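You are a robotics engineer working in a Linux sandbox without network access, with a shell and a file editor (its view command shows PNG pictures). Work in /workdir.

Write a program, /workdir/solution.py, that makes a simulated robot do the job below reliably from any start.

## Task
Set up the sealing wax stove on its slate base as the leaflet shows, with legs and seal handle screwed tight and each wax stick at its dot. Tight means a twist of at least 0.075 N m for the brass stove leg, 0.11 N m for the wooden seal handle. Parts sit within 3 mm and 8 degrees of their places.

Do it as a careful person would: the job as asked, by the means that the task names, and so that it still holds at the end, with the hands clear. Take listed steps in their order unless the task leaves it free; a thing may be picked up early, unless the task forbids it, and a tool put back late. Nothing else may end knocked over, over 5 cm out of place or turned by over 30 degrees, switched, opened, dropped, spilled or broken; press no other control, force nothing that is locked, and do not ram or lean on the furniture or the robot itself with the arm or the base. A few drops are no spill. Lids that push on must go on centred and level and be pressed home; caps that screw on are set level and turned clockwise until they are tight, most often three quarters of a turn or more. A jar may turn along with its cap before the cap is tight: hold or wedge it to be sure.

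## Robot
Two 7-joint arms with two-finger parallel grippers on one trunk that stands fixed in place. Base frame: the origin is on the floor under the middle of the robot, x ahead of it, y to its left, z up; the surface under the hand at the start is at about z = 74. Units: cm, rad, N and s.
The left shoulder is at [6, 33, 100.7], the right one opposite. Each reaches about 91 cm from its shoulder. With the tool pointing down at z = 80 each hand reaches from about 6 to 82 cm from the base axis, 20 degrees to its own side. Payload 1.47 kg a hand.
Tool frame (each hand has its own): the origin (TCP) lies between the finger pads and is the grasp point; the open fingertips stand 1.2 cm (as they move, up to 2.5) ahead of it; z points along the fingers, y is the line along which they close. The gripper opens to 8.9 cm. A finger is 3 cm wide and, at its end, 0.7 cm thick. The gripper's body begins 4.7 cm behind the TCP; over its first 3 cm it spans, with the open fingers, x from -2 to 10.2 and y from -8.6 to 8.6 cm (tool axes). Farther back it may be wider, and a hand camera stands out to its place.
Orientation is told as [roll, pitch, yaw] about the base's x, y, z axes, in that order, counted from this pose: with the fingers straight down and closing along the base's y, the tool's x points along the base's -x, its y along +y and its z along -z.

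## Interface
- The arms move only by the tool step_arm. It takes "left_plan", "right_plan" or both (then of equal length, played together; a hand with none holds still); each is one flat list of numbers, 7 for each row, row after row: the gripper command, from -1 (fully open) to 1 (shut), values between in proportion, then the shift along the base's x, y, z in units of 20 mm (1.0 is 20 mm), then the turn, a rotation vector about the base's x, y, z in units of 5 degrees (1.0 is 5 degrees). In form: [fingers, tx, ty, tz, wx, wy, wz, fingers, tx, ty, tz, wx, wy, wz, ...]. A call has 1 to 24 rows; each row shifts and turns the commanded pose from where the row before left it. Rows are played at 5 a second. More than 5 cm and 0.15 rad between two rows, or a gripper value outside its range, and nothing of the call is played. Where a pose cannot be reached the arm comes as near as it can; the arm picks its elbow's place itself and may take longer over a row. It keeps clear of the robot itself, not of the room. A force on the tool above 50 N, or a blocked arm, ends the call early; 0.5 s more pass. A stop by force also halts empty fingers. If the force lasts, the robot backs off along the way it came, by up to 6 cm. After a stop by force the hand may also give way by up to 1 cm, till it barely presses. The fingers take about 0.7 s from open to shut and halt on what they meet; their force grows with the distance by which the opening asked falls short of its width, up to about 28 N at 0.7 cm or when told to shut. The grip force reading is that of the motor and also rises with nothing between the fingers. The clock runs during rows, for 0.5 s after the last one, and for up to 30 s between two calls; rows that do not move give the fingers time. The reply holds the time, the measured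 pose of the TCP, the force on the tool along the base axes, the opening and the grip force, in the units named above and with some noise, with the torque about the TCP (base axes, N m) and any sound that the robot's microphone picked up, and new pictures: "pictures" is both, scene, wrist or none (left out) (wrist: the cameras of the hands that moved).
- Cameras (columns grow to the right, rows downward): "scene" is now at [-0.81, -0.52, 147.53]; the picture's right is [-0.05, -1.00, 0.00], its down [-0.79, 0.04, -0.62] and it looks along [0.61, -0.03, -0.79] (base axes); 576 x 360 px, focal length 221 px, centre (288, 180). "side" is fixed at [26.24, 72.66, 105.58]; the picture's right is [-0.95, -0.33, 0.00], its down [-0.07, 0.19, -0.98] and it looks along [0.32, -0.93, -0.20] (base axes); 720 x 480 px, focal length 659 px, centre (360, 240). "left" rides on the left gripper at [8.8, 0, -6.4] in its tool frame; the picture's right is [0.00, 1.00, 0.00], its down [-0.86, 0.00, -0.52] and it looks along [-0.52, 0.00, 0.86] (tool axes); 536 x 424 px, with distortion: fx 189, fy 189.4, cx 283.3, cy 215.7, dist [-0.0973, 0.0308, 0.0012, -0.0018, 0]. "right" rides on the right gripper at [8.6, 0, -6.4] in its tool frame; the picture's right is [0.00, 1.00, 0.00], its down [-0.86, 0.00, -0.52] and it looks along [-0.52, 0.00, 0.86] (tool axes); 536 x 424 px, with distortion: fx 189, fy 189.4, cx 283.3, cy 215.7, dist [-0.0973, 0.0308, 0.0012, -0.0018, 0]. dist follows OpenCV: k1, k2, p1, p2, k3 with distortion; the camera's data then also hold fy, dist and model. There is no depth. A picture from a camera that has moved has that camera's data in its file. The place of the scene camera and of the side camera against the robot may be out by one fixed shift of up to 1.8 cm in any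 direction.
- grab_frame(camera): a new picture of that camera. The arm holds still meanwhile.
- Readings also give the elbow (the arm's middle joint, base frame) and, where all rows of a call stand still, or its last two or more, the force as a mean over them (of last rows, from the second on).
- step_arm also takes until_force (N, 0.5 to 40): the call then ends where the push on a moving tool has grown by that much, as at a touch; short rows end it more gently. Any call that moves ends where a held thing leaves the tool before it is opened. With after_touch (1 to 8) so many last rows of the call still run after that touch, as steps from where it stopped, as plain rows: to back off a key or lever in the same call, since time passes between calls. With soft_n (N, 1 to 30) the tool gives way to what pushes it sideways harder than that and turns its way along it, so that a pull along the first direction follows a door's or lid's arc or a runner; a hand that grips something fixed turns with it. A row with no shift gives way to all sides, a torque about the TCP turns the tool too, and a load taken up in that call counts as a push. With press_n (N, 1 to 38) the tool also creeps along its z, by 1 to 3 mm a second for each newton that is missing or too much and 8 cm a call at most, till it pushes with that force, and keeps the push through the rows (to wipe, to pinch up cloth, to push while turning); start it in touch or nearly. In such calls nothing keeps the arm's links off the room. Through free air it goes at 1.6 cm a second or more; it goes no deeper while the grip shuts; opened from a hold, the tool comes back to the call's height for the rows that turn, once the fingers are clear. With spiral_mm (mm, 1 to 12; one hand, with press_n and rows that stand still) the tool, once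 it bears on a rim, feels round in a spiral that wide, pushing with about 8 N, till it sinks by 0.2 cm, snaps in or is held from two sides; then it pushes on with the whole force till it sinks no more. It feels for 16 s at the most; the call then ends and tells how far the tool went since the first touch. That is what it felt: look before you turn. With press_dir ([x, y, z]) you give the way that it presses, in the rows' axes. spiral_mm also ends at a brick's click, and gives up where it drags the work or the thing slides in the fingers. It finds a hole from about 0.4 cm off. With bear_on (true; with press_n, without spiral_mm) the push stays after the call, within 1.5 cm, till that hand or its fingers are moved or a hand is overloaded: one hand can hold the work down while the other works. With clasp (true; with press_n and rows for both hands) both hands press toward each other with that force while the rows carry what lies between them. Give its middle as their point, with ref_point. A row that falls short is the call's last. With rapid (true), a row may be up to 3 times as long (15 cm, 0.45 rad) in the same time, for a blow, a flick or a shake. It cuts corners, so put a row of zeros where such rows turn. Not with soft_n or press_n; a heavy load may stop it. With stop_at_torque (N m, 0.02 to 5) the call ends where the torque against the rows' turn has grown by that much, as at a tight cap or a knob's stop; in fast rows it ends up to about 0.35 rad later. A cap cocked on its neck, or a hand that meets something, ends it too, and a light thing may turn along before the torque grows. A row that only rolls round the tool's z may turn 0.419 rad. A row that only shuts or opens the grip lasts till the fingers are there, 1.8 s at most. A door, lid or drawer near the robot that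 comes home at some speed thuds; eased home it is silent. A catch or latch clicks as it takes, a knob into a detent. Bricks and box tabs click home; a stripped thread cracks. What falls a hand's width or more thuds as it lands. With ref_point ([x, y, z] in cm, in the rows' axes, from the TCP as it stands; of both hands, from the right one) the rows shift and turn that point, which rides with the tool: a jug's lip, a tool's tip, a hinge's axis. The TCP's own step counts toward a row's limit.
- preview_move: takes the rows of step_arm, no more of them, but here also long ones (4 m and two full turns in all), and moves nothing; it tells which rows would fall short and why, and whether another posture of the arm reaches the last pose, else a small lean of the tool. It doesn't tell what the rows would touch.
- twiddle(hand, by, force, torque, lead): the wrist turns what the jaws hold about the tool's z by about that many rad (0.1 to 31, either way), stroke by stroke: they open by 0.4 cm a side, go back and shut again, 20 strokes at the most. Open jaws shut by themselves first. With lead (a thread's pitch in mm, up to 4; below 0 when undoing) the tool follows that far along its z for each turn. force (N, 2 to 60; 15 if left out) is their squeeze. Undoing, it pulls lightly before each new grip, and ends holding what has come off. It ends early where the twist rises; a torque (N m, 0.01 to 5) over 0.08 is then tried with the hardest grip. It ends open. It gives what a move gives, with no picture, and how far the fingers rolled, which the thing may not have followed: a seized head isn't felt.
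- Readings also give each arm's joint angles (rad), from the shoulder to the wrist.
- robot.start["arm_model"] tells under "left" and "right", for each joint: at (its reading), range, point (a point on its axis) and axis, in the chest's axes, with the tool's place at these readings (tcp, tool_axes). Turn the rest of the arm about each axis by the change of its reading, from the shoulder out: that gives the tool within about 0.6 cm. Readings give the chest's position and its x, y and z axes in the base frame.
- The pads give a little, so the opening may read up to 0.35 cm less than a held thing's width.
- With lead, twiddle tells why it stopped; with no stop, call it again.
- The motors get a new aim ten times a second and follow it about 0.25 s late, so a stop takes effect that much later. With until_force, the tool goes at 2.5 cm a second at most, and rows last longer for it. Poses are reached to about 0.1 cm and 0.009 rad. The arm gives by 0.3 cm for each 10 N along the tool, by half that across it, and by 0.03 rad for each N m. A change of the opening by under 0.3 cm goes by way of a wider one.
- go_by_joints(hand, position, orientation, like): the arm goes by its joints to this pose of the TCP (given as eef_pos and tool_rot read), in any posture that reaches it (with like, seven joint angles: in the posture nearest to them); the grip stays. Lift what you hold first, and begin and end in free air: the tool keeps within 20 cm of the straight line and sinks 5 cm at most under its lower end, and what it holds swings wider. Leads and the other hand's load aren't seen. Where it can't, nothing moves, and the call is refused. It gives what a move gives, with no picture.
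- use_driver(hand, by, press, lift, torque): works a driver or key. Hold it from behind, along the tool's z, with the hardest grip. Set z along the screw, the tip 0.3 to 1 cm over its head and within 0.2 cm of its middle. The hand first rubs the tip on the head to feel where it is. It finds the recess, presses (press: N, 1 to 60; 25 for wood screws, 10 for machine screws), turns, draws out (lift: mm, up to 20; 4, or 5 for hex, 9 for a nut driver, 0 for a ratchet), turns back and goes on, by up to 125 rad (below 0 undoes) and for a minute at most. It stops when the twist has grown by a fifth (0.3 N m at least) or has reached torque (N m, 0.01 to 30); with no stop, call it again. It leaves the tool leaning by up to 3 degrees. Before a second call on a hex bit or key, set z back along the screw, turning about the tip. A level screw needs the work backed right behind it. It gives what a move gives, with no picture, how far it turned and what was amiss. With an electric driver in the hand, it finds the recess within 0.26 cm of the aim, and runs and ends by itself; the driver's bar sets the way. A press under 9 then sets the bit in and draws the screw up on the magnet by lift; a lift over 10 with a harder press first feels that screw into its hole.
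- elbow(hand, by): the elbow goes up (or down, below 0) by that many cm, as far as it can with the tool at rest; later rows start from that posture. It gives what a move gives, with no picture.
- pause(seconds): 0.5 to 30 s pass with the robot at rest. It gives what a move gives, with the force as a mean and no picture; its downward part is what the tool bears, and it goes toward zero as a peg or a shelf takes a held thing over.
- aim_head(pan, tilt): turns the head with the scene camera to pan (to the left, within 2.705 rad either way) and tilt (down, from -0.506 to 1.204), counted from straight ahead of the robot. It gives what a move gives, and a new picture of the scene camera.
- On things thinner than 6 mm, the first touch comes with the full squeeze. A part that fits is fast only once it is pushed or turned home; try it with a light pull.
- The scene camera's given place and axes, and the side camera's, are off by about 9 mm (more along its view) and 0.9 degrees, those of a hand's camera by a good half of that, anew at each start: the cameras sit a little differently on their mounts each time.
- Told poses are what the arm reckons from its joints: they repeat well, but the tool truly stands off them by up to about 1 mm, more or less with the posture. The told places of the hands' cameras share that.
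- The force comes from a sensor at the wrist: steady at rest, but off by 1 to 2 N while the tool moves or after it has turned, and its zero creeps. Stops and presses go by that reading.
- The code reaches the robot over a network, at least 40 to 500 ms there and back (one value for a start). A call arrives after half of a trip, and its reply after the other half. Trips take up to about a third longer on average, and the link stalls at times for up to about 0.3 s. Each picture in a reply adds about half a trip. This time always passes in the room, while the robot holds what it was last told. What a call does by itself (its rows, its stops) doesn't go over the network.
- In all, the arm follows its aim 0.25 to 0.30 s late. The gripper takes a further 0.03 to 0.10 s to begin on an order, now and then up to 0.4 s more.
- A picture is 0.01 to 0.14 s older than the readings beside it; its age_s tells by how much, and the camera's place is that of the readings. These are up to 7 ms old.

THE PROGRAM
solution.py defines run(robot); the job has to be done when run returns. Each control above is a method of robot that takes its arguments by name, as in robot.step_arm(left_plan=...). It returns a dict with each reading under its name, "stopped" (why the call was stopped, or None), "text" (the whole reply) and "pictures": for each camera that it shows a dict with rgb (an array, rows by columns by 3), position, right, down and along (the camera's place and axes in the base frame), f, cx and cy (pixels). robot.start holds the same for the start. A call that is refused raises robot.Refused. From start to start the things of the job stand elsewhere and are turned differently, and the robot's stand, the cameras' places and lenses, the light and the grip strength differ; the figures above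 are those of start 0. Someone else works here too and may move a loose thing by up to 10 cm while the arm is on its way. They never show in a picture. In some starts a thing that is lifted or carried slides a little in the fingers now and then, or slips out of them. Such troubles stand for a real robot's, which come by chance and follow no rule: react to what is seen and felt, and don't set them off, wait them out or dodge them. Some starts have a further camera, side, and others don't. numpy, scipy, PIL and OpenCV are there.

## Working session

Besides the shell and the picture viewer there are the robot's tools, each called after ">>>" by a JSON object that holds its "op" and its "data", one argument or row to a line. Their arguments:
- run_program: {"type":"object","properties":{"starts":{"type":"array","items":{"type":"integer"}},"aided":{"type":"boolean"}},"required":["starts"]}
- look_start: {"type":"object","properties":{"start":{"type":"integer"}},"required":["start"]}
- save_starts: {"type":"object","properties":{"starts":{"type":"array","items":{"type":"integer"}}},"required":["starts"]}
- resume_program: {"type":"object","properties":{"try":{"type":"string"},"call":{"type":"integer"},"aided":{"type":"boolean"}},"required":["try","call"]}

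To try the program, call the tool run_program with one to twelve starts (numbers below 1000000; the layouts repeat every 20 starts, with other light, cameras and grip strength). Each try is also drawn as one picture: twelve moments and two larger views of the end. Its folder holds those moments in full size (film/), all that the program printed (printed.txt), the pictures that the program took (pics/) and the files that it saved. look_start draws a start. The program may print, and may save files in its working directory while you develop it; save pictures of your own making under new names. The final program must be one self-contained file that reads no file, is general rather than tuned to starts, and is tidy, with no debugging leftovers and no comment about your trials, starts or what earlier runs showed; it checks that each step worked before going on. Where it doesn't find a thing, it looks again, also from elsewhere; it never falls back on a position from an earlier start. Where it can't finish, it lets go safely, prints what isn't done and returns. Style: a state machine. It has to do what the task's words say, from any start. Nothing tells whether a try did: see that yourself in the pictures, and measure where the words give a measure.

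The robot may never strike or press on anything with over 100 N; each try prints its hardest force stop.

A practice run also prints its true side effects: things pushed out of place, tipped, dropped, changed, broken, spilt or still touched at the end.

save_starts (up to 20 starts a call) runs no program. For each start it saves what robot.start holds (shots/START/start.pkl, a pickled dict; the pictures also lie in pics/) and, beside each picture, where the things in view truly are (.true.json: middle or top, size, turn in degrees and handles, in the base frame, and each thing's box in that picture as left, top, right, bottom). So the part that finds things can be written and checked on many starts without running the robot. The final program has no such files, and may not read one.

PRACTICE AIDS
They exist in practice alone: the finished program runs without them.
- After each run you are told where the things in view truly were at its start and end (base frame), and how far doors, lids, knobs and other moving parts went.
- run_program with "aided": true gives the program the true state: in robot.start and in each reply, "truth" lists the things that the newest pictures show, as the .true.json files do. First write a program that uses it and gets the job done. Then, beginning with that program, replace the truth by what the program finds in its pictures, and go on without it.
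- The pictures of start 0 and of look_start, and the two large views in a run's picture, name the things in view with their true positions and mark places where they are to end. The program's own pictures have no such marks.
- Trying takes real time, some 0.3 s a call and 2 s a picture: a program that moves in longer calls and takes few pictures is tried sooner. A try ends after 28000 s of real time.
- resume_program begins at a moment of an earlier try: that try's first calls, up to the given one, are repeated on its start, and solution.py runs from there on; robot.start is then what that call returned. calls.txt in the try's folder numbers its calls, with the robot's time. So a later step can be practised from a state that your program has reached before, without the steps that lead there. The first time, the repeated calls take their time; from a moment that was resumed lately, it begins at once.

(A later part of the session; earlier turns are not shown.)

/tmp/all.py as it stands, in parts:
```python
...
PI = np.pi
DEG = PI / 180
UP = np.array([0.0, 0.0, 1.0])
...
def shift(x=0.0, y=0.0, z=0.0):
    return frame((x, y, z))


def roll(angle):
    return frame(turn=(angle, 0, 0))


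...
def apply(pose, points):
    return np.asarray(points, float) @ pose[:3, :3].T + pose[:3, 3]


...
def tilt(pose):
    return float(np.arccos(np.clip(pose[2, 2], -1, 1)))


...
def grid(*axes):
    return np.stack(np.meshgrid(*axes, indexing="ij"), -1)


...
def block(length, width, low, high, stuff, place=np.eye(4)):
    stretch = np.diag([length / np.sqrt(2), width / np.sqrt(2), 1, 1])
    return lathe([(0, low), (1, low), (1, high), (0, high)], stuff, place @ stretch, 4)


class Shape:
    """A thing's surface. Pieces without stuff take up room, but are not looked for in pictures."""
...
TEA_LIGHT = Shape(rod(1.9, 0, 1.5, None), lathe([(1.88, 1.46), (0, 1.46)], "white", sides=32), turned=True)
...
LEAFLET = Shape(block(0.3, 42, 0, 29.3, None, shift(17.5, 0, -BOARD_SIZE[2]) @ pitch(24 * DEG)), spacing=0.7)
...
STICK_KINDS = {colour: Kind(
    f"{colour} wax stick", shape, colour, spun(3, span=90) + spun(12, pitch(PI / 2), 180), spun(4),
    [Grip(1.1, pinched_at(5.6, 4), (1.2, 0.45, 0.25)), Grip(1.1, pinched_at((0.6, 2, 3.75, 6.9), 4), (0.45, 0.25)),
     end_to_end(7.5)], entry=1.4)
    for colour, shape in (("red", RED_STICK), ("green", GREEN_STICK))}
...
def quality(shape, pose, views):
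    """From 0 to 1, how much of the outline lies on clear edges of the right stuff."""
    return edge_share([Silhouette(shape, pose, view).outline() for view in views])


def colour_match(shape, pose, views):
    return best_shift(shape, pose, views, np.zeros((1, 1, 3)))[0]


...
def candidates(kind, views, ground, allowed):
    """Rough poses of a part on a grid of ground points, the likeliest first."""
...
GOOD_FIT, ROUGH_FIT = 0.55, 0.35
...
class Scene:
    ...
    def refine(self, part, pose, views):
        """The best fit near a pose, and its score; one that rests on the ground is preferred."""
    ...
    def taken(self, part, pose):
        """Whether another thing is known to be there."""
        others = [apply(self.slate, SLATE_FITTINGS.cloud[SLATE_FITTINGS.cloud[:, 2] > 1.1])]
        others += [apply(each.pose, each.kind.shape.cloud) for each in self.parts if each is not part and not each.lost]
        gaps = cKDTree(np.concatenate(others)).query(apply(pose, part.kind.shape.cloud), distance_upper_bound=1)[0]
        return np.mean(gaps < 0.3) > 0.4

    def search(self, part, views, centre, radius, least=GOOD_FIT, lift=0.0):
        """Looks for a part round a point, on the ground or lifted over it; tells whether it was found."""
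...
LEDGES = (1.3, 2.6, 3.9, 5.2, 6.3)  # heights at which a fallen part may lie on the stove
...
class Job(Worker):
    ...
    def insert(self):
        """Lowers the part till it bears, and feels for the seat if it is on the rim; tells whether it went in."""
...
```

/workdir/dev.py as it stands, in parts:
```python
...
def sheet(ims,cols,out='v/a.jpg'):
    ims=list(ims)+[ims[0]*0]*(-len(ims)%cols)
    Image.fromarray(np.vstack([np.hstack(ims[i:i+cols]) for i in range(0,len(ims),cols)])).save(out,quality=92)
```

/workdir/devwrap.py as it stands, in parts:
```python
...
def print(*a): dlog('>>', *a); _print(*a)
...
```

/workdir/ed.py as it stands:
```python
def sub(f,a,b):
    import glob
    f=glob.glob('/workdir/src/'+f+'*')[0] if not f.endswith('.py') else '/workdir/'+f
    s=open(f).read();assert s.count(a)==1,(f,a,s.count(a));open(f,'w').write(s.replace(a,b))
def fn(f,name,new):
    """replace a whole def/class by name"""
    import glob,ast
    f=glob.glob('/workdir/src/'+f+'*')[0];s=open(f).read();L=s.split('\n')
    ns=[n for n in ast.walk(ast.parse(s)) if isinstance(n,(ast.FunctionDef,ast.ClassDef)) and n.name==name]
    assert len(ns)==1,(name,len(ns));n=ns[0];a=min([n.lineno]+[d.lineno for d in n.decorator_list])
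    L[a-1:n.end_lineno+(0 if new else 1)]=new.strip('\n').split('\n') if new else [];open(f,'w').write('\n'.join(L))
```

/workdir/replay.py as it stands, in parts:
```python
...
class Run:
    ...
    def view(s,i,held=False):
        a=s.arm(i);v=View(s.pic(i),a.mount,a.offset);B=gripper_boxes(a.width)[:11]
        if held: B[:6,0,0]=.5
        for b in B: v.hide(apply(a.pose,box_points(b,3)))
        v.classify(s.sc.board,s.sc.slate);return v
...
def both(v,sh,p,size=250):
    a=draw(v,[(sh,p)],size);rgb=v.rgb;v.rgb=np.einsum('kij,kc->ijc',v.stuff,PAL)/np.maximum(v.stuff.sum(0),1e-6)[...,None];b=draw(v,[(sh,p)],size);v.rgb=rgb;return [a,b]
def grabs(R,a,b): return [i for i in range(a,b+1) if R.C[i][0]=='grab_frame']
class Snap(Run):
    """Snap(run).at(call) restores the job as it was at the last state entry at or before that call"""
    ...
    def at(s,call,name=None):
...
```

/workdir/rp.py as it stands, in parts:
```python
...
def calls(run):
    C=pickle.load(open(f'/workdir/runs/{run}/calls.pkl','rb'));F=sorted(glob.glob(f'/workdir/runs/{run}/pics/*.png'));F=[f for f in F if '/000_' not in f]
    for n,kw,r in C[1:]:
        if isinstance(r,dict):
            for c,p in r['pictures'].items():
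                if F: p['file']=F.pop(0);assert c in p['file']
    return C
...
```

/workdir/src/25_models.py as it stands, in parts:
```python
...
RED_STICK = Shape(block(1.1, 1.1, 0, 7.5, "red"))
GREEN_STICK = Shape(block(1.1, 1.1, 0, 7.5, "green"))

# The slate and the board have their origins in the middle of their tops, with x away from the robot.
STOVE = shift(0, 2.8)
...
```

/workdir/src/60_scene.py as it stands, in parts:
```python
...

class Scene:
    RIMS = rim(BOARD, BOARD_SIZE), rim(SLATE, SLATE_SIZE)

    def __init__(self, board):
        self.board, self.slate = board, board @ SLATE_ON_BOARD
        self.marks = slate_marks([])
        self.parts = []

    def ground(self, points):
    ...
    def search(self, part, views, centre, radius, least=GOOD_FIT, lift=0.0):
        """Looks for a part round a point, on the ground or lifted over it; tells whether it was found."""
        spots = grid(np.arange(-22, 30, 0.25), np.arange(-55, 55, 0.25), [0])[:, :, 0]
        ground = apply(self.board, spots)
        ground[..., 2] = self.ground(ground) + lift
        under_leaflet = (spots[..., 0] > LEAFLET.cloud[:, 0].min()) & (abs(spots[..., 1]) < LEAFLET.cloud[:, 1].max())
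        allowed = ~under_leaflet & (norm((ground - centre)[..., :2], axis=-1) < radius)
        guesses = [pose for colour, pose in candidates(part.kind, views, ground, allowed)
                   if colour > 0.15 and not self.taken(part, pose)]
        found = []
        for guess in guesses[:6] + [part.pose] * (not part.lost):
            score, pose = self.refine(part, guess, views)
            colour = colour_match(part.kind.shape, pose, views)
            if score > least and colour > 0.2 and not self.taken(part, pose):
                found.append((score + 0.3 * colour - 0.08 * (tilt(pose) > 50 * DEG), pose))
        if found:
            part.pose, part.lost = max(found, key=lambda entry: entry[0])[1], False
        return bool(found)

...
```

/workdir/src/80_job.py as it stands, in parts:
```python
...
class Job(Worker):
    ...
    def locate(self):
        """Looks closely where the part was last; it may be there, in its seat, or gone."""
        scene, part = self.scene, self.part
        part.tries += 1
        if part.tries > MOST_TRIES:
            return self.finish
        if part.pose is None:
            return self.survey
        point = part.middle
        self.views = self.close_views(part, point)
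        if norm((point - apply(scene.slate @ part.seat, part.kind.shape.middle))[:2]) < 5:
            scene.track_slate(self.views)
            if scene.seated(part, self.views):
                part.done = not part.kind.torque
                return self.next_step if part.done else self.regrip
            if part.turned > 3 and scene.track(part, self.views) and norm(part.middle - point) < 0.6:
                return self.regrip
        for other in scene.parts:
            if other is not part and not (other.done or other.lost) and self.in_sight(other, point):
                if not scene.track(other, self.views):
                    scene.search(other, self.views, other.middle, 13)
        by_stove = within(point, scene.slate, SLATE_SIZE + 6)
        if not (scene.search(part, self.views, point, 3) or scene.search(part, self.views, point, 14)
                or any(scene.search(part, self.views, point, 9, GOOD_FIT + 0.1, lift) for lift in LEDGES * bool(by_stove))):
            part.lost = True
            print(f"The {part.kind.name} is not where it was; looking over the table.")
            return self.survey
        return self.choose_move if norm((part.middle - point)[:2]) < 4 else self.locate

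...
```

>>> {"op": "run_program", "data": {
  "starts": [29,53,55,56,57,58,59,60,62,67,70,71],
  "aided": true
}}

```text
start 29: the program ran to its end; ended at 1097 s after 429 calls; force stops 0; side effects: none; picture: runs/016_start29/film.png
truly, at the start (base frame, cm): unlit tea light middle [61.4, 18.6, 75.3], turned 17.0 degrees; copper trivet middle [58.4, 29.1, 74.6], turned -13.0 degrees; melting spoon middle [40.2, 7.3, 75.7], turned 89.0 degrees; square brass seal middle [32.5, -22.6, 75.3], turned 131.0 degrees; red wax stick middle [53.2, -25.0, 78.8], turned -90.0 degrees; green wax stick middle [53.2, -32.0, 78.8], turned -90.0 degrees; brass stove leg middle [55.7, 10.5, 78.0], turned -90.0 degrees; brass stove leg middle [55.7, 15.5, 78.0], turned -90.0 degrees; brass stove leg middle [55.7, 20.5, 78.0], turned -90.0 degrees; wooden seal handle middle [49.5, -28.9, 78.4], turned -80.0 degrees; wax stove board middle [47.2, -7.0, 75.3], turned -90.0 degrees; slate stove base middle [52.7, -7.0, 79.4], turned -90.0 degrees; wax stove leaflet middle [74.2, -7.0, 87.3], turned -90.0 degrees
truly, at the end (base frame, cm): unlit tea light middle [52.6, -4.1, 77.3], turned -54.0 degrees; copper trivet middle [52.7, -5.0, 82.7], turned -90.0 degrees; melting spoon middle [52.8, -0.4, 83.1], turned -90.0 degrees; square brass seal middle [52.7, -12.7, 77.6], turned -178.0 degrees; red wax stick middle [55.8, -18.1, 79.4], turned 90.0 degrees; green wax stick middle [49.7, -18.1, 79.4], turned -89.0 degrees; brass stove leg middle [55.6, -2.4, 80.0], turned -104.0 degrees; brass stove leg middle [52.7, -7.5, 80.0], turned -105.0 degrees; brass stove leg middle [49.7, -2.4, 80.0], turned -119.0 degrees; wooden seal handle middle [52.7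, -12.7, 81.5], turned -64.0 degrees
The tea light has moved, or the hand's shade hides it; looking again.
TEST DROP tea light foot at [12.7 24.8 11. ]
Setback: test.
TEST DROP trivet foot at [ 2.2 16.6  9.9]
Setback: test.
TEST DROP red wax stick foot at [  2.3 -12.9   3. ]
Setback: test.
The stove is set up.

start 53: the program ran to its end; ended at 848 s after 361 calls; force stops 0; side effects: none; picture: runs/016_start53/film.png
truly, at the start (base frame, cm): unlit tea light middle [57.9, 23.4, 75.8], turned -77.0 degrees; copper trivet middle [60.8, 33.8, 75.8], turned -63.0 degrees; melting spoon middle [48.9, -7.6, 75.0], turned 99.0 degrees; square brass seal middle [56.2, -12.4, 76.4], turned 78.0 degrees; red wax stick middle [68.2, -15.0, 78.8], turned -90.0 degrees; green wax stick middle [68.2, -22.0, 78.8], turned -90.0 degrees; brass stove leg middle [70.7, 20.5, 78.0], turned -90.0 degrees; brass stove leg middle [70.7, 25.5, 78.0], turned -90.0 degrees; brass stove leg middle [70.7, 30.5, 78.0], turned -90.0 degrees; wooden seal handle middle [59.0, -27.2, 78.4], turned 95.0 degrees; wax stove board middle [62.2, 3.0, 75.3], turned -90.0 degrees; slate stove base middle [67.7, 3.0, 79.4], turned -90.0 degrees
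truly, at the end (base frame, cm): unlit tea light middle [67.6, 5.9, 77.3], turned -92.0 degrees; copper trivet middle [67.6, 5.0, 82.7], turned -90.0 degrees; melting spoon middle [67.5, 9.8, 83.1], turned -89.0 degrees; square brass seal middle [67.6, -2.7, 77.6], turned 92.0 degrees; red wax stick middle [70.6, -8.1, 79.4], turned -90.0 degrees; green wax stick middle [64.6, -8.1, 79.4], turned -91.0 degrees; brass stove leg middle [70.5, 7.6, 80.0], turned -105.0 degrees; brass stove leg middle [67.6, 2.5, 80.0], turned -90.0 degrees; brass stove leg middle [64.6, 7.5, 80.0], turned -103.0 degrees; wooden seal handle middle [67.6, -2.7, 81.5], turned 101.0 degrees
TEST DROP stove leg foot at [-0.5 19.7  1.2]
Setback: test.
TEST DROP seal handle foot at [-3.  -9.3  4.1]
Setback: test.
TEST DROP green wax stick foot at [ -1.2 -18.2   1.9]
Setback: test.
The stove is set up.

start 55: the program ran to its end; ended at 946 s after 365 calls; force stops 0; side effects: none; picture: runs/016_start55/film.png
truly, at the start (base frame, cm): unlit tea light middle [38.1, -14.2, 75.3], turned -103.0 degrees; copper trivet middle [50.7, 13.3, 75.7], turned 16.0 degrees; melting spoon middle [52.9, -33.9, 75.7], turned 95.0 degrees; square brass seal middle [45.8, -20.4, 76.4], turned -3.0 degrees; red wax stick middle [58.2, -25.0, 78.8], turned -90.0 degrees; green wax stick middle [58.2, -32.0, 78.8], turned -90.0 degrees; brass stove leg middle [60.7, 10.5, 78.0], turned -90.0 degrees; brass stove leg middle [60.7, 15.5, 78.0], turned -90.0 degrees; brass stove leg middle [60.7, 20.5, 78.0], turned -90.0 degrees; wooden seal handle middle [36.2, -28.3, 77.3], turned 101.0 degrees; wax stove board middle [52.2, -7.0, 75.3], turned -90.0 degrees; slate stove base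 middle [57.7, -7.0, 79.4], turned -90.0 degrees
truly, at the end (base frame, cm): unlit tea light middle [57.7, -4.3, 77.3], turned -119.0 degrees; copper trivet middle [58.5, -3.7, 82.7], turned 30.0 degrees; melting spoon middle [57.8, -0.2, 83.1], turned -90.0 degrees; square brass seal middle [57.7, -12.8, 77.6], turned 2.0 degrees; red wax stick middle [60.7, -18.2, 79.4], turned -91.0 degrees; green wax stick middle [54.7, -18.2, 79.4], turned -92.0 degrees; brass stove leg middle [60.6, -2.5, 80.0], turned -106.0 degrees; brass stove leg middle [57.7, -7.6, 80.0], turned -105.0 degrees; brass stove leg middle [54.7, -2.5, 80.0], turned -120.0 degrees; wooden seal handle middle [57.7, -12.8, 81.5], turned 125.0 degrees
TEST DROP stove leg foot at [ 0.3 16.1  7. ]
Setback: test.
TEST DROP seal foot at [-0.  -5.8  0.5]
Setback: test.
TEST DROP seal handle foot at [-16.8 -18.    0.9]
Setback: test.
The stove is set up.

start 56: the program ran to its end; ended at 984 s after 359 calls; force stops 0; side effects: none; picture: runs/016_start56/film.png
truly, at the start (base frame, cm): unlit tea light middle [32.1, 6.4, 74.7], turned -134.0 degrees; copper trivet middle [42.1, 15.5, 75.7], turned -111.0 degrees; melting spoon middle [42.4, -46.6, 74.6], turned -11.0 degrees; square brass seal middle [42.3, -18.0, 76.4], turned -24.0 degrees; red wax stick middle [53.2, -30.0, 78.8], turned -90.0 degrees; green wax stick middle [53.2, -37.0, 78.8], turned -90.0 degrees; brass stove leg middle [55.7, 5.5, 78.0], turned -90.0 degrees; brass stove leg middle [55.7, 10.5, 78.0], turned -90.0 degrees; brass stove leg middle [55.7, 15.5, 78.0], turned -90.0 degrees; wooden seal handle middle [40.9, -33.7, 78.4], turned 41.0 degrees; wax stove board middle [47.2,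 -12.0, 75.3], turned -90.0 degrees; slate stove base middle [52.7, -12.0, 79.4], turned -90.0 degrees
truly, at the end (base frame, cm): unlit tea light middle [52.6, -9.1, 77.3], turned -150.0 degrees; copper trivet middle [52.7, -10.0, 82.7], turned -90.0 degrees; melting spoon middle [52.7, -5.3, 83.1], turned -90.0 degrees; square brass seal middle [52.7, -17.8, 77.6], turned -89.0 degrees; red wax stick middle [55.7, -23.1, 79.4], turned -91.0 degrees; green wax stick middle [49.7, -23.1, 79.4], turned -90.0 degrees; brass stove leg middle [55.7, -7.4, 80.0], turned -105.0 degrees; brass stove leg middle [52.7, -12.5, 80.0], turned -99.0 degrees; brass stove leg middle [49.8, -7.4, 80.0], turned -114.0 degrees; wooden seal handle middle [52.7, -17.8, 81.5], turned 50.0 degrees
The tea light has moved, or the hand's shade hides it; looking again.
TEST DROP seal foot at [-8.2 -6.   3. ]
Setback: test.
TEST DROP seal handle foot at [ -3.2 -10.2   4.7]
Setback: test.
TEST DROP green wax stick foot at [  0.5 -25.    2.2]
Setback: test.
The stove is set up.

start 57: the program ran to its end; ended at 893 s after 357 calls; force stops 0; side effects: none; picture: runs/016_start57/film.png
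truly, at the start (base frame, cm): unlit tea light middle [27.3, 11.9, 74.7], turned 57.0 degrees; copper trivet middle [61.1, 26.1, 74.6], turned 58.0 degrees; melting spoon middle [54.5, -33.5, 74.8], turned 67.0 degrees; square brass seal middle [27.3, -17.8, 75.3], turned 60.0 degrees; red wax stick middle [48.2, -20.0, 78.8], turned -90.0 degrees; green wax stick middle [48.2, -27.0, 78.8], turned -90.0 degrees; brass stove leg middle [50.7, 15.5, 78.0], turned -90.0 degrees; brass stove leg middle [50.7, 20.5, 78.0], turned -90.0 degrees; brass stove leg middle [50.7, 25.5, 78.0], turned -90.0 degrees; wooden seal handle middle [33.5, -22.3, 78.4], turned 150.0 degrees; slate stove base middle [47.7, -2.0, 79.4], turned -90.0 degrees; wax stove board middle [42.2, -2.0, 75.3], turned -90.0 degrees; wax stove leaflet middle [69.2, -2.0, 87.3], turned -90.0 degrees
truly, at the end (base frame, cm): unlit tea light middle [47.6, 0.8, 77.3], turned 42.0 degrees; copper trivet middle [48.4, 1.3, 82.7], turned 30.0 degrees; melting spoon middle [47.6, 4.8, 83.1], turned -90.0 degrees; square brass seal middle [47.6, -7.8, 77.6], turned 2.0 degrees; red wax stick middle [50.6, -13.2, 79.4], turned -91.0 degrees; green wax stick middle [44.7, -13.1, 79.4], turned -88.0 degrees; brass stove leg middle [50.5, 2.6, 80.0], turned -102.0 degrees; brass stove leg middle [44.6, 2.5, 80.0], turned -114.0 degrees; brass stove leg middle [47.6, -2.6, 80.0], turned -111.0 degrees; wooden seal handle middle [47.6, -7.8, 81.5], turned 168.0 degrees
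TEST DROP melting spoon foot at [-2.7 -5.6 10.8]
Setback: test.
TEST DROP seal handle foot at [-2.6 -8.4  3.9]
Setback: test.
The green wax stick has moved, or the hand's shade hides it; looking again.
TEST DROP green wax stick foot at [  0.4 -24.9   2.1]
Setback: test.
The stove is set up.

start 58: the program ran to its end; ended at 1001 s after 398 calls; force stops 0; side effects: none; picture: runs/016_start58/film.png
truly, at the start (base frame, cm): unlit tea light middle [70.6, 28.4, 74.7], turned 140.0 degrees; copper trivet middle [62.5, 26.3, 75.2], turned 92.0 degrees; melting spoon middle [49.2, -5.9, 75.3], turned -101.0 degrees; square brass seal middle [46.7, -15.6, 75.3], turned -125.0 degrees; red wax stick middle [68.2, -25.0, 78.8], turned -90.0 degrees; green wax stick middle [68.2, -32.0, 78.8], turned -90.0 degrees; brass stove leg middle [70.7, 10.5, 78.0], turned -90.0 degrees; brass stove leg middle [70.7, 15.5, 78.0], turned -90.0 degrees; brass stove leg middle [70.7, 20.5, 78.0], turned -90.0 degrees; wooden seal handle middle [48.6, -33.8, 77.3], turned 84.0 degrees
truly, at the end (base frame, cm): unlit tea light middle [67.6, -4.3, 77.3], turned 125.0 degrees; copper trivet middle [68.4, -3.8, 82.7], turned 30.0 degrees; melting spoon middle [67.7, -0.3, 83.1], turned -90.0 degrees; square brass seal middle [67.7, -12.8, 77.6], turned -178.0 degrees; red wax stick middle [70.7, -18.2, 79.4], turned -88.0 degrees; green wax stick middle [64.7, -18.2, 79.4], turned -91.0 degrees; brass stove leg middle [70.6, -2.5, 80.0], turned -112.0 degrees; brass stove leg middle [67.6, -7.6, 80.0], turned -95.0 degrees; brass stove leg middle [64.7, -2.6, 80.0], turned -103.0 degrees; wooden seal handle middle [67.7, -12.8, 81.5], turned 92.0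 degrees
TEST DROP stove leg foot at [ 0.6 20.6  1.5]
Setback: test.
The seal has moved, or the hand's shade hides it; looking again.
TEST DROP seal handle foot at [ -3.8 -10.    4.7]
Setback: test.
TEST DROP green wax stick foot at [ -1.3 -18.1   1.9]
Setback: test.
The stove is set up.

start 59: the program ran to its end; ended at 817 s after 374 calls; force stops 0; side effects: none; picture: runs/016_start59/film.png
truly, at the start (base frame, cm): unlit tea light middle [49.3, 15.2, 75.8], turned 17.0 degrees; copper trivet middle [38.8, 8.2, 75.5], turned -91.0 degrees; melting spoon middle [46.5, -11.0, 75.7], turned 61.0 degrees; square brass seal middle [55.3, -23.5, 76.4], turned -88.0 degrees; red wax stick middle [58.2, -20.0, 78.8], turned -90.0 degrees; green wax stick middle [58.2, -27.0, 78.8], turned -90.0 degrees; brass stove leg middle [60.7, 15.5, 78.0], turned -90.0 degrees; brass stove leg middle [60.7, 20.5, 78.0], turned -90.0 degrees; brass stove leg middle [60.7, 25.5, 78.0], turned -90.0 degrees; wooden seal handle middle [52.3, -28.0, 78.4], turned 136.0 degrees; wax stove board middle [52.2, -2.0, 75.3], turned -90.0 degrees; slate stove base middle [57.7, -2.0, 79.4], turned -90.0 degrees
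truly, at the end (base frame, cm): unlit tea light middle [57.7, 0.8, 77.3], turned -5.0 degrees; copper trivet middle [57.7, 0.0, 82.7], turned -90.0 degrees; melting spoon middle [57.6, 4.7, 83.1], turned -90.0 degrees; square brass seal middle [57.7, -7.7, 77.6], turned -89.0 degrees; red wax stick middle [60.7, -13.1, 79.4], turned -90.0 degrees; green wax stick middle [54.7, -13.1, 79.4], turned -89.0 degrees; brass stove leg middle [60.6, 2.6, 80.0], turned -105.0 degrees; brass stove leg middle [57.7, -2.6, 80.0], turned -105.0 degrees; brass stove leg middle [54.7, 2.5, 80.0], turned -112.0 degrees; wooden seal handle middle [57.7, -7.7, 81.5], turned 157.0 degrees
TEST DROP tea light foot at [-3.3  5.2  3. ]
Setback: test.
Setback: the stove leg did not come up with the fingers.
TEST DROP stove leg foot at [-3.   4.4  3.6]
Setback: test.
TEST DROP trivet foot at [-17.3   7.1   4.2]
Setback: test.
Setback: the seal has slipped in the fingers.
The stove is set up.

start 60: the program ran to its end; ended at 1039 s after 386 calls; force stops 0; side effects: none; picture: runs/016_start60/film.png
truly, at the start (base frame, cm): unlit tea light middle [73.1, 20.6, 74.7], turned -86.0 degrees; copper trivet middle [41.9, 11.6, 75.1], turned -141.0 degrees; melting spoon middle [44.8, -11.9, 75.3], turned -110.0 degrees; square brass seal middle [51.3, -22.4, 76.4], turned -81.0 degrees; red wax stick middle [63.2, -30.0, 78.8], turned -90.0 degrees; green wax stick middle [63.2, -37.0, 78.8], turned -90.0 degrees; brass stove leg middle [65.7, 5.5, 78.0], turned -90.0 degrees; brass stove leg middle [65.7, 10.5, 78.0], turned -90.0 degrees; brass stove leg middle [65.7, 15.5, 78.0], turned -90.0 degrees; wooden seal handle middle [53.8, -36.2, 78.4], turned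 -172.0 degrees; wax stove board middle [57.2, -12.0, 75.3], turned -90.0 degrees; slate stove base middle [62.7, -12.0, 79.4], turned -90.0 degrees
truly, at the end (base frame, cm): unlit tea light middle [62.6, -9.2, 77.3], turned -116.0 degrees; copper trivet middle [62.7, -10.0, 82.7], turned -90.0 degrees; melting spoon middle [62.8, -5.4, 83.1], turned -90.0 degrees; square brass seal middle [62.7, -17.8, 77.6], turned -88.0 degrees; red wax stick middle [65.7, -23.2, 79.4], turned -91.0 degrees; green wax stick middle [59.7, -23.2, 79.4], turned -90.0 degrees; brass stove leg middle [65.7, -7.5, 80.0], turned -90.0 degrees; brass stove leg middle [62.7, -12.6, 80.0], turned -105.0 degrees; brass stove leg middle [59.8, -7.5, 80.0], turned -104.0 degrees; wooden seal handle middle [62.7, -17.8, 81.5], turned -151.0 degrees
TEST DROP melting spoon foot at [-9.3  0.8  7. ]
Setback: test.
TEST DROP seal handle foot at [ -8.1 -22.6   1.3]
Setback: test.
TEST DROP green wax stick foot at [ -2.1 -14.7   3. ]
Setback: test.
The stove is set up.

start 62: the program ran to its end; ended at 898 s after 352 calls; force stops 0; side effects: none; picture: runs/016_start62/film.png
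truly, at the start (base frame, cm): unlit tea light middle [40.4, 10.8, 75.8], turned 47.0 degrees; copper trivet middle [42.3, -1.1, 75.7], turned -37.0 degrees; melting spoon middle [55.7, -44.4, 75.1], turned -141.0 degrees; square brass seal middle [39.8, -26.5, 76.4], turned -30.0 degrees; red wax stick middle [58.2, -30.0, 78.8], turned -90.0 degrees; green wax stick middle [58.2, -37.0, 78.8], turned -90.0 degrees; brass stove leg middle [60.7, 5.5, 78.0], turned -90.0 degrees; brass stove leg middle [60.7, 10.5, 78.0], turned -90.0 degrees; brass stove leg middle [60.7, 15.5, 78.0], turned -90.0 degrees; wooden seal handle middle [42.6, -34.5, 78.4], turned 121.0 degrees; wax stove board middle [52.2, -12.0, 75.3], turned -90.0 degrees; slate stove base middle [57.7, -12.0, 79.4], turned -90.0 degrees; wax stove leaflet middle [79.2, -12.0, 87.3], turned -90.0 degrees
truly, at the end (base frame, cm): unlit tea light middle [57.7, -9.1, 77.3], turned 39.0 degrees; copper trivet middle [58.5, -8.8, 82.7], turned 30.0 degrees; melting spoon middle [57.7, -5.3, 83.1], turned -90.0 degrees; square brass seal middle [57.7, -17.8, 77.6], turned 2.0 degrees; red wax stick middle [60.7, -23.1, 79.4], turned -90.0 degrees; green wax stick middle [54.7, -23.2, 79.4], turned -91.0 degrees; brass stove leg middle [60.6, -7.5, 80.0], turned -89.0 degrees; brass stove leg middle [57.7, -12.6, 80.0], turned -103.0 degrees; brass stove leg middle [54.8, -7.5, 80.0], turned -109.0 degrees; wooden seal handle middle [57.7, -17.8, 81.5], turned 143.0 degrees
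TEST DROP tea light foot at [-13.9  14.2   1.7]
Setback: test.
TEST DROP stove leg foot at [-4.9 11.9  8.9]
Setback: test.
TEST DROP stove leg foot at [-8.  16.   1.5]
Setback: test.
The stove is set up.

start 67: the program ran to its end; ended at 1102 s after 492 calls; force stops 0; side effects: none; picture: runs/016_start67/film.png
truly, at the start (base frame, cm): unlit tea light middle [48.5, 16.9, 75.4], turned 119.0 degrees; copper trivet middle [79.4, 21.8, 74.6], turned -11.0 degrees; melting spoon middle [54.7, -7.1, 76.4], turned -90.0 degrees; square brass seal middle [63.1, -23.3, 76.4], turned 2.0 degrees; red wax stick middle [68.2, -25.0, 78.8], turned -90.0 degrees; green wax stick middle [68.2, -32.0, 78.8], turned -90.0 degrees; brass stove leg middle [70.7, 10.5, 78.0], turned -90.0 degrees; brass stove leg middle [70.7, 15.5, 78.0], turned -90.0 degrees; brass stove leg middle [70.7, 20.5, 78.0], turned -90.0 degrees; wooden seal handle middle [65.4, -28.8, 78.4], turned -172.0 degrees
truly, at the end (base frame, cm): unlit tea light middle [67.5, -4.1, 77.3], turned -178.0 degrees; copper trivet middle [67.6, -5.0, 82.7], turned -89.0 degrees; melting spoon middle [67.6, -0.3, 83.1], turned -89.0 degrees; square brass seal middle [67.7, -12.7, 77.6], turned 3.0 degrees; red wax stick middle [70.7, -18.0, 79.4], turned 90.0 degrees; green wax stick middle [64.7, -18.1, 79.4], turned -89.0 degrees; brass stove leg middle [70.5, -2.3, 80.0], turned -98.0 degrees; brass stove leg middle [67.6, -7.5, 80.0], turned -99.0 degrees; brass stove leg middle [64.6, -2.4, 80.0], turned -99.0 degrees; wooden seal handle middle [67.7, -12.7, 81.5], turned -156.0 degrees
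The tea light is not where it was; looking over the table.
The tea light has moved, or the hand's shade hides it; looking again.
TEST DROP melting spoon foot at [-11.2  -1.    4.6]
Setback: test.
TEST DROP seal handle foot at [ -6.4 -18.8   3.5]
Setback: test.
TEST DROP red wax stick foot at [  2.4 -13.    3. ]
Setback: test.
The stove is set up.

start 70: the program ran to its end; ended at 942 s after 398 calls; force stops 0; side effects: none; picture: runs/016_start70/film.png
truly, at the start (base frame, cm): unlit tea light middle [38.3, 8.6, 75.4], turned -178.0 degrees; copper trivet middle [46.7, 8.3, 75.7], turned -123.0 degrees; melting spoon middle [47.8, -29.5, 75.7], turned -99.0 degrees; square brass seal middle [46.5, -38.7, 76.4], turned -130.0 degrees; red wax stick middle [58.2, -35.0, 78.8], turned -90.0 degrees; green wax stick middle [58.2, -42.0, 78.8], turned -90.0 degrees; brass stove leg middle [60.7, 0.5, 78.0], turned -90.0 degrees; brass stove leg middle [60.7, 5.5, 78.0], turned -90.0 degrees; brass stove leg middle [60.7, 10.5, 78.0], turned -90.0 degrees; wooden seal handle middle [49.6, -46.8, 78.4], turned 125.0 degrees; wax stove board middle [52.2, -17.0, 75.3], turned -90.0 degrees; slate stove base middle [57.7, -17.0, 79.4], turned -90.0 degrees
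truly, at the end (base frame, cm): unlit tea light middle [57.8, -14.3, 77.3], turned -171.0 degrees; copper trivet middle [57.8, -15.1, 82.7], turned -90.0 degrees; melting spoon middle [57.9, -10.4, 83.1], turned -90.0 degrees; square brass seal middle [57.7, -22.8, 77.6], turned -88.0 degrees; red wax stick middle [60.7, -28.3, 79.4], turned -90.0 degrees; green wax stick middle [54.7, -28.2, 79.4], turned -90.0 degrees; brass stove leg middle [60.7, -12.6, 80.0], turned -101.0 degrees; brass stove leg middle [57.7, -17.6, 80.0], turned -103.0 degrees; brass stove leg middle [54.8, -12.5, 80.0], turned -103.0 degrees; wooden seal handle middle [57.7, -22.8, 81.5], turned 152.0 degrees
The tea light has moved, or the hand's shade hides it; looking again.
TEST DROP tea light foot at [-10.6  11.8   2. ]
Setback: test.
TEST DROP seal foot at [-1.1 -7.5  2.1]
Setback: test.
TEST DROP seal handle foot at [ -8.7 -24.3   1.7]
Setback: test.
The stove is set up.

start 71: the program ran to its end; ended at 1019 s after 417 calls; force stops 0; side effects: none; picture: runs/016_start71/film.png
truly, at the start (base frame, cm): unlit tea light middle [41.8, -2.0, 74.7], turned -46.0 degrees; copper trivet middle [68.8, 18.3, 74.6], turned -163.0 degrees; melting spoon middle [49.8, -14.9, 75.7], turned -16.0 degrees; square brass seal middle [43.2, -39.4, 75.7], turned -3.0 degrees; red wax stick middle [63.2, -35.0, 78.8], turned -90.0 degrees; green wax stick middle [63.2, -42.0, 78.8], turned -90.0 degrees; brass stove leg middle [65.7, 0.5, 78.0], turned -90.0 degrees; brass stove leg middle [65.7, 5.5, 78.0], turned -90.0 degrees; brass stove leg middle [65.7, 10.5, 78.0], turned -90.0 degrees; wooden seal handle middle [48.4, -45.2, 78.4], turned -121.0 degrees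; wax stove board middle [57.2, -17.0, 75.3], turned -90.0 degrees; slate stove base middle [62.7, -17.0, 79.4], turned -90.0 degrees
truly, at the end (base frame, cm): unlit tea light middle [62.7, -14.2, 77.3], turned 14.0 degrees; copper trivet middle [62.0, -13.7, 82.7], turned 150.0 degrees; melting spoon middle [62.8, -10.3, 83.1], turned -90.0 degrees; square brass seal middle [62.7, -22.8, 77.6], turned -88.0 degrees; red wax stick middle [65.7, -28.1, 79.4], turned -91.0 degrees; green wax stick middle [59.7, -28.2, 79.4], turned -92.0 degrees; brass stove leg middle [65.7, -12.5, 80.0], turned -75.0 degrees; brass stove leg middle [62.7, -17.6, 80.0], turned -65.0 degrees; brass stove leg middle [59.8, -12.5, 80.0], turned -105.0 degrees; wooden seal handle middle [62.7, -22.8, 81.5], turned -80.0 degrees
TEST DROP stove leg foot at [ 3.  12.   9.6]
Setback: test.
TEST DROP stove leg foot at [-6.  13.   2.4]
Setback: test.
TEST DROP seal handle foot at [ -5.1 -13.8   2.9]
Setback: test.
The stove is set up.
```

```bash
cd /workdir; cat > endcheck.py <<'E'
import sys,glob,pickle,numpy as np
for d in sorted(glob.glob(f'runs/{sys.argv[1]}*')):
    C=pickle.load(open(d+'/calls.pkl','rb'));last={};heard=[];fmax=0
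    for i,(n,k,r) in enumerate(C):
        if not isinstance(r,dict): continue
        if 'heard' in r['text']: heard.append(i)
        for h in('left','right'):
            if h+'_ft_force' in r: fmax=max(fmax,np.linalg.norm(r[h+'_ft_force']))
        tr=r.get('truth')
        if tr and r.get('pictures'):
            for t in (tr['things'] if isinstance(tr,dict) else tr): last[t['name']]=t
    S=np.array(last['slate stove base']['centre'])
    print(d[5:],'slate',S[:2],last['slate stove base']['yaw'],'spoon',(np.array(last['melting spoon']['centre'])-S)[:2].round(2),'tilts',[t['tilt'] for n,t in sorted(last.items()) if 'leaflet' not in n],'heard',heard,'Fmax',round(fmax))
E
python3 endcheck.py 015; python3 endcheck.py 016
```

```text
015_start29 slate [52.7 -7. ] -90.0 spoon [0.1 6.7] tilts [0, 0, 0, 0, 0, 90, 0, 0, 0, 0, 0, 0, 0] heard [40] Fmax 11
015_start30 slate [ 57.7 -17. ] -90.0 spoon [0.  6.6] tilts [0, 0, 0, 0, 180, 0, 0, 0, 0, 0] heard [] Fmax 3
015_start34 slate [57.7 -2. ] -90.0 spoon [0.  6.7] tilts [0, 0, 0, 0, 0, 0, 0, 0, 0, 0] heard [] Fmax 6
015_start41 slate [ 47.7 -17. ] -90.0 spoon [0.  6.7] tilts [0, 0, 0, 0, 0, 0, 0, 0, 0, 0] heard [213] Fmax 6
015_start43 slate [52.7 -7. ] -90.0 spoon [0.1 6.7] tilts [0, 0, 0, 0, 0, 0, 0, 0, 0, 0] heard [] Fmax 8
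015_start44 slate [52.6 -2.1] -90.0 spoon [0.1 6.7] tilts [0, 0, 0, 0, 0, 0, 0, 0, 0, 0, 0, 0, 0] heard [] Fmax 10
015_start45 slate [62.7 -7. ] -90.0 spoon [-0.1  6.6] tilts [0, 0, 0, 0, 0, 0, 0, 0, 0, 0, 0, 0] heard [] Fmax 7
015_start46 slate [52.6 -7. ] -90.0 spoon [0.1 6.6] tilts [0, 0, 0, 0, 0, 0, 0, 0, 0, 0, 0] heard [] Fmax 6
015_start48 slate [67.6  3.1] -90.0 spoon [0.  6.7] tilts [0, 0, 0, 0, 0, 0, 0, 0, 0, 0, 0, 0, 0, 0] heard [306] Fmax 7
015_start49 slate [52.6 -7. ] -90.0 spoon [0.1 6.7] tilts [0, 0, 0, 0, 0, 0, 0, 0, 0, 0] heard [] Fmax 5
015_start51 slate [ 62.7 -17. ] -90.0 spoon [0.  6.7] tilts [0, 0, 0, 0, 0, 0, 0, 0, 0, 0] heard [] Fmax 7
015_start52 slate [62.7  3. ] -90.0 spoon [-0.1  6.8] tilts [0, 0, 0, 0, 0, 0, 0, 0, 0, 0, 0, 0, 0] heard [] Fmax 3
016_start29 slate [52.7 -6.9] -90.0 spoon [0.1 6.5] tilts [0, 0, 0, 0, 0, 180, 0, 0, 0, 0, 0, 0, 0] heard [53] Fmax 5
016_start53 slate [67.6  3.1] -90.0 spoon [-0.1  6.7] tilts [0, 0, 0, 0, 0, 0, 0, 0, 0, 0, 0, 0, 0] heard [] Fmax 7
016_start55 slate [57.7 -7. ] -90.0 spoon [0.1 6.8] tilts [0, 0, 0, 0, 0, 0, 0, 0, 0, 0] heard [69] Fmax 2
016_start56 slate [ 52.7 -11.9] -90.0 spoon [0.  6.6] tilts [0, 0, 0, 0, 0, 0, 0, 0, 0, 0] heard [] Fmax 8
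016_start57 slate [47.6 -2. ] -90.0 spoon [0.  6.8] tilts [0, 0, 0, 0, 0, 0, 0, 0, 0, 0] heard [173] Fmax 7
016_start58 slate [67.6 -7. ] -90.0 spoon [0.1 6.7] tilts [0, 0, 0, 0, 0, 0, 0, 0, 0, 0, 0, 0] heard [] Fmax 7
016_start59 slate [57.7 -2. ] -90.0 spoon [-0.1  6.7] tilts [0, 0, 0, 0, 0, 0, 0, 0, 0, 0] heard [] Fmax 3
016_start60 slate [ 62.7 -12. ] -90.0 spoon [0.1 6.6] tilts [0, 0, 0, 0, 0, 0, 0, 0, 0, 0] heard [] Fmax 8
016_start62 slate [ 57.7 -12. ] -90.0 spoon [0.  6.7] tilts [0, 0, 0, 0, 0, 0, 0, 0, 0, 0] heard [] Fmax 2
016_start67 slate [67.6 -6.9] -89.0 spoon [0.  6.6] tilts [0, 0, 0, 0, 180, 0, 0, 0, 0, 0] heard [] Fmax 6
016_start70 slate [ 57.7 -17. ] -90.0 spoon [0.2 6.6] tilts [0, 0, 0, 0, 0, 0, 0, 0, 0, 0] heard [] Fmax 2
016_start71 slate [ 62.7 -17. ] -90.0 spoon [0.1 6.7] tilts [0, 0, 0, 0, 0, 0, 0, 0, 0, 0, 0, 0] heard [76] Fmax 7
```

```bash
cd /workdir && cat > /tmp/e.py <<'E'
import sys;sys.path.insert(0,'/workdir')
from ed import *
sub('25','''GREEN_STICK = Shape(block(1.1, 1.1, 0, 7.5, "green"))
''','''GREEN_STICK = Shape(block(1.1, 1.1, 0, 7.5, "green"))
STICK_FLIP = shift(z=7.5) @ roll(PI)
''')
sub('60','''            part.pose, part.lost = max(found, key=lambda entry: entry[0])[1], False
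''','''            part.pose, part.lost = same_way_round(part, max(found, key=lambda entry: entry[0])[1]), False
''')
sub('60','''class Scene:''','''def same_way_round(part, pose):
    """A fallen stick looks the same either way round; its foot is the end that has moved least."""
    if part.kind not in STICK_KINDS.values() or part.pose is None or tilt(pose) < 50 * DEG:
        return pose
    return min(pose, pose @ STICK_FLIP, key=lambda each: norm((each - part.pose)[:3, 3]))


class Scene:''')
E
python3 /tmp/e.py; head -22 runs/016_start67/log.txt | cut -c1-150 | grep -v "stove leg\|wax stick"; for d in runs/015* runs/016*; do awk '/calibrate_cameras/{f=1} /locate|survey/{exit} f' $d/log.txt | python3 -c "
import sys,re
for l in sys.stdin:
    m=re.search(r'err \[(.*?)\]',l)
    if 'LOST' in l or m and max(abs(float(x)) for x in m.group(1).split())>0.6: print('$d'[5:],l.strip()[:130])
"; done
```

```text
[0] t=0 cpu=1 find_table 
[5] t=10 cpu=1 calibrate_cameras 
    slate [67.65 -7.07 77.05] offset [-0.09 -0.06  0.02]
    tea light at [ 84.19 -28.87  74.75] tilt 0.0 err [ 35.69 -45.77  -0.65] true tilt 24
    trivet at [78.3  22.75 74.6 ] tilt 0.0 err [ 0.   -0.02  0.  ] true tilt 0 dyaw -0.5
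    melting spoon at [54.68 -7.21 76.41] tilt 3.7 err [-0.02 -0.11  0.01] true tilt 0 dyaw 0.2
    seal at [ 63.12 -23.35  76.41] tilt 0.0 err [ 0.02 -0.05  0.01] true tilt 0 dyaw 0.8
    seal handle at [ 65.44 -28.84  78.45] tilt 0.0 err [ 0.04 -0.04  0.05] true tilt 0
[26] t=48 cpu=23 locate tea light
    search tea light False [0.04 0.05] at [ 84.19 -28.87  74.75] tilt 0.0 err [ 35.69 -45.77  -0.65] true tilt 24
    search tea light False [0.04 0.05] at [ 84.19 -28.87  74.75] tilt 0.0 err [ 35.69 -45.77  -0.65] true tilt 24
>> The tea light is not where it was; looking over the table.
[31] t=76 cpu=24 survey tea light
    tea light at [48.53 16.85 75.44] tilt 22.5 err [ 0.03 -0.05  0.04] true tilt 24
015_start30 tea light at [ 70.29 -21.83  75.95] tilt 92.9 err [ 31.99 -30.43   0.55] true tilt 21
016_start67 tea light at [ 84.19 -28.87  74.75] tilt 0.0 err [ 35.69 -45.77  -0.65] true tilt 24
```

```bash
cd /workdir && cat > /tmp/a.py <<'E'
import sys;sys.path.insert(0,'/workdir')
from replay import *
ims=[]
for run in('016_start67','015_start30'):
    R=Snap(run);true=[d for i,st,d in R.S if st=='pick'][0]['parts'][0][0];j=R.at(26);sc=j.scene;p=sc.parts[0]
    g=grabs(R,5,26);vs=[R.view(i) for i in(g[0],g[1],g[5],g[6])]
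    spots = grid(np.arange(-22, 30, 0.25), np.arange(-55, 55, 0.25), [0])[:, :, 0]
    ground = apply(sc.board, spots);ground[..., 2] = sc.ground(ground)
    al=~((spots[..., 0] > LEAFLET.cloud[:, 0].min()) & (abs(spots[..., 1]) < LEAFLET.cloud[:, 1].max()))
    print(run,true[:3,3],[quality(TEA_LIGHT,true,[v]) for v in vs],colour_match(TEA_LIGHT,true,vs))
    for c,q in candidates(p.kind,vs,ground,al)[:12]:
        s,f=sc.refine(p,q,vs);print(round(c,2),q[:3,3],round(tilt(q)/DEG),'>',round(s,2),f[:3,3],round(tilt(f)/DEG),round(colour_match(TEA_LIGHT,f,vs),2))
    for v in vs[1:]: ims+=both(v,TEA_LIGHT,true,200)
sheet(ims,6)
E
python3 /tmp/a.py
```

```text
016_start67 [48.72 16.87 74.7 ] [0.6793190203801212, 0.6807665398638412, 0.7618080994428879, 0.7748564989827534] 0.33681792575259545
0.29 [ 84.15 -28.91  73.95] 0 > 0.38 [ 84.14 -28.91  73.95] 0 0.23
0.28 [47.08 17.45 73.95] 0 > 0.4 [47.   17.4  73.96] 0 0.22
0.25 [ 86.57 -29.15  75.83] 90 > 0.44 [ 86.62 -29.09  75.83] 90 0.25
0.23 [89.62 20.99 75.83] 90 > 0.56 [90.46 21.04 75.83] 90 0.2
0.22 [46.7  16.97 75.83] 90 > 0.29 [46.64 16.93 75.83] 90 0.22
0.22 [82.82 13.71 73.95] 0 > 0.29 [82.78 13.57 73.96] 0 0.18
0.22 [84.96 13.6  73.95] 0 > 0.32 [85.02 13.47 73.96] 0 0.17
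0.22 [84.86 13.85 75.83] 90 > 0.43 [84.74 13.77 75.83] 90 0.2
0.21 [90.6  20.96 75.83] 90 > 0.56 [90.46 21.04 75.83] 90 0.2
0.2 [ 84.9  -29.79  75.83] 90 > 0.38 [ 84.35 -29.55  75.83] 90 0.21
0.19 [91.32 20.1  73.95] 0 > 0.29 [92.09 19.39 73.95] 0 0.07
0.17 [90.59 19.36 73.95] 0 > 0.24 [91.26 18.88 73.95] 0 0.09
015_start30 [38.56  8.7  74.74] [0.7524670157548249, 0.7297366313129133, 0.9069232678807264, 0.7322729650877915] 0.3612211485241735
0.35 [36.78  9.12 74.02] 0 > 0.39 [37.08  8.74 74.88] 10 0.3
0.26 [36.41 10.26 75.89] 90 > 0.32 [36.33 10.3  75.89] 90 0.26
0.23 [75.2   4.36 75.89] 90 > 0.42 [75.15  4.31 75.89] 90 0.22
0.23 [73.16  3.98 74.02] 0 > 0.28 [73.08  3.87 74.02] 0 0.19
0.23 [ 70.79 -21.91  75.89] 90 > 0.56 [ 70.97 -21.7   76.02] 93 0.27
0.21 [ 70.78 -20.37  75.89] 90 > 0.51 [ 70.99 -20.27  75.95] 93 0.25
0.13 [66.47 -7.64 74.02] 0 > 0.12 [66.37 -7.17 74.02] 0 0.1
0.13 [ 66.92 -21.21  74.02] 0 > 0.12 [ 67.16 -21.24  74.02] 0 0.06
0.13 [ 66.96 -29.84  74.02] 0 > 0.13 [ 67.22 -30.03  74.02] 0 0.08
0.13 [ 66.96 -33.54  74.02] 0 > 0.11 [ 67.21 -33.48  74.02] 0 0.08
0.1 [66.35 -7.26 75.89] 90 > 0.1 [66.37 -7.21 75.89] 90 0.1
0.09 [ 69.84 -25.54  75.89] 90 > 0.38 [ 70.35 -25.66  76.03] 103 -0.16
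```

View /workdir/v/a.jpg

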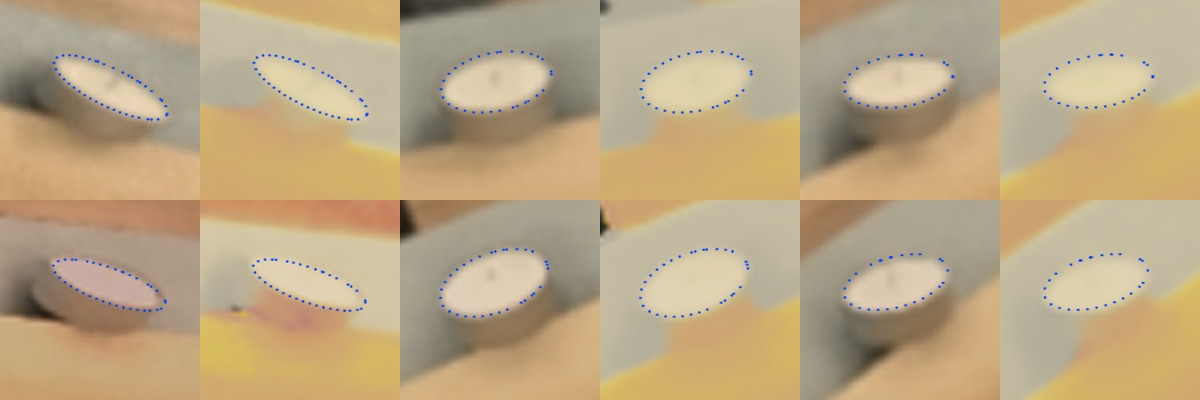

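```bash
cd /workdir && cat > /tmp/e.py <<'E'
import sys;sys.path.insert(0,'/workdir')
from ed import *
fn('60','search','''    def search(self, part, views, centre, radius, least=GOOD_FIT, lifts=(0, 0.7)):
        """Looks for a part round a point, at some heights over the ground; tells whether it was found."""
        spots = grid(np.arange(-22, 30, 0.25), np.arange(-55, 55, 0.25), [0])[:, :, 0]
        ground = apply(self.board, spots)
        ground[..., 2] = self.ground(ground)
        under_leaflet = (spots[..., 0] > LEAFLET.cloud[:, 0].min()) & (abs(spots[..., 1]) < LEAFLET.cloud[:, 1].max())
        allowed = ~under_leaflet & (norm((ground - centre)[..., :2], axis=-1) < radius)
        best, found = 0.0, None
        for lift in lifts:
            guesses = [pose for colour, pose in candidates(part.kind, views, ground + UP * lift, allowed)
                       if colour > 0.15 and not self.taken(part, pose)]
            for guess in guesses[:6] + [part.pose] * (not part.lost):
                score, pose = self.refine(part, guess, views)
                colour = colour_match(part.kind.shape, pose, views)
                merit = score + 0.3 * colour - 0.08 * (tilt(pose) > 50 * DEG)
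                if merit > best and score > least and colour > 0.2 and not self.taken(part, pose):
                    best, found = merit, pose
            if best > GOOD_FIT + 0.2:
                break
        if found is not None:
            part.pose, part.lost = same_way_round(part, found), False
        return found is not None
''')
sub('80','''                or any(scene.search(part, self.views, point, 9, GOOD_FIT + 0.1, lift) for lift in LEDGES * bool(by_stove))):''',
'''                or by_stove and scene.search(part, self.views, point, 11, GOOD_FIT + 0.1, LEDGES)):''')
E
python3 /tmp/e.py; cat > /tmp/a.py <<'E'
import sys;sys.path.insert(0,'/workdir')
from replay import *
for run in('016_start67','015_start30','014_start30','016_start70'):
    R=Snap(run);true=[d for i,st,d in R.S if st=='pick'][0]['parts'][0][0];j=R.at(26);sc=j.scene;p=sc.parts[0]
    g=grabs(R,5,26);vs=[R.view(i) for i in(g[0],g[1],g[5],g[6])];p.lost=True
    print(sc.search(p,vs,sc.board[:3,3],np.inf,ROUGH_FIT),p.pose[:3,3],true[:3,3])
E
python3 /tmp/a.py; python3 - <<'E'
import sys;sys.path.insert(0,'/workdir')
import json,glob
import numpy as np
xs=[]
for f in sorted(glob.glob('/workdir/shots/*/pics/*scene.true.json')):
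    T=json.load(open(f));T=T['things'] if isinstance(T,dict) else T
    b=[t for t in T if 'red wax' in t['name']]
    if not b: continue
    k='centre' if 'centre' in b[0] else 'middle'
    B=np.array(b[0][k])-(6,-18,0)
    xs+=[np.r_[(np.array(t[k])-B)[:2],t[k][0]] for t in T if any(w in t['name'] for w in('tea','trivet','spoon','seal'))]
print(np.min(xs,0),np.max(xs,0))
E
```

```text
True [48.48 16.91 74.58] [48.72 16.87 74.7 ]
True [ 70.97 -21.7   76.02] [38.56  8.7  74.74]
True [ 71.   -22.99  75.75] [38.64  8.63 74.45]
True [38.7   8.56 74.61] [38.65  8.54 74.61]
[-16.7 -34.6  26. ] [18.9 36.7 79.4]
```

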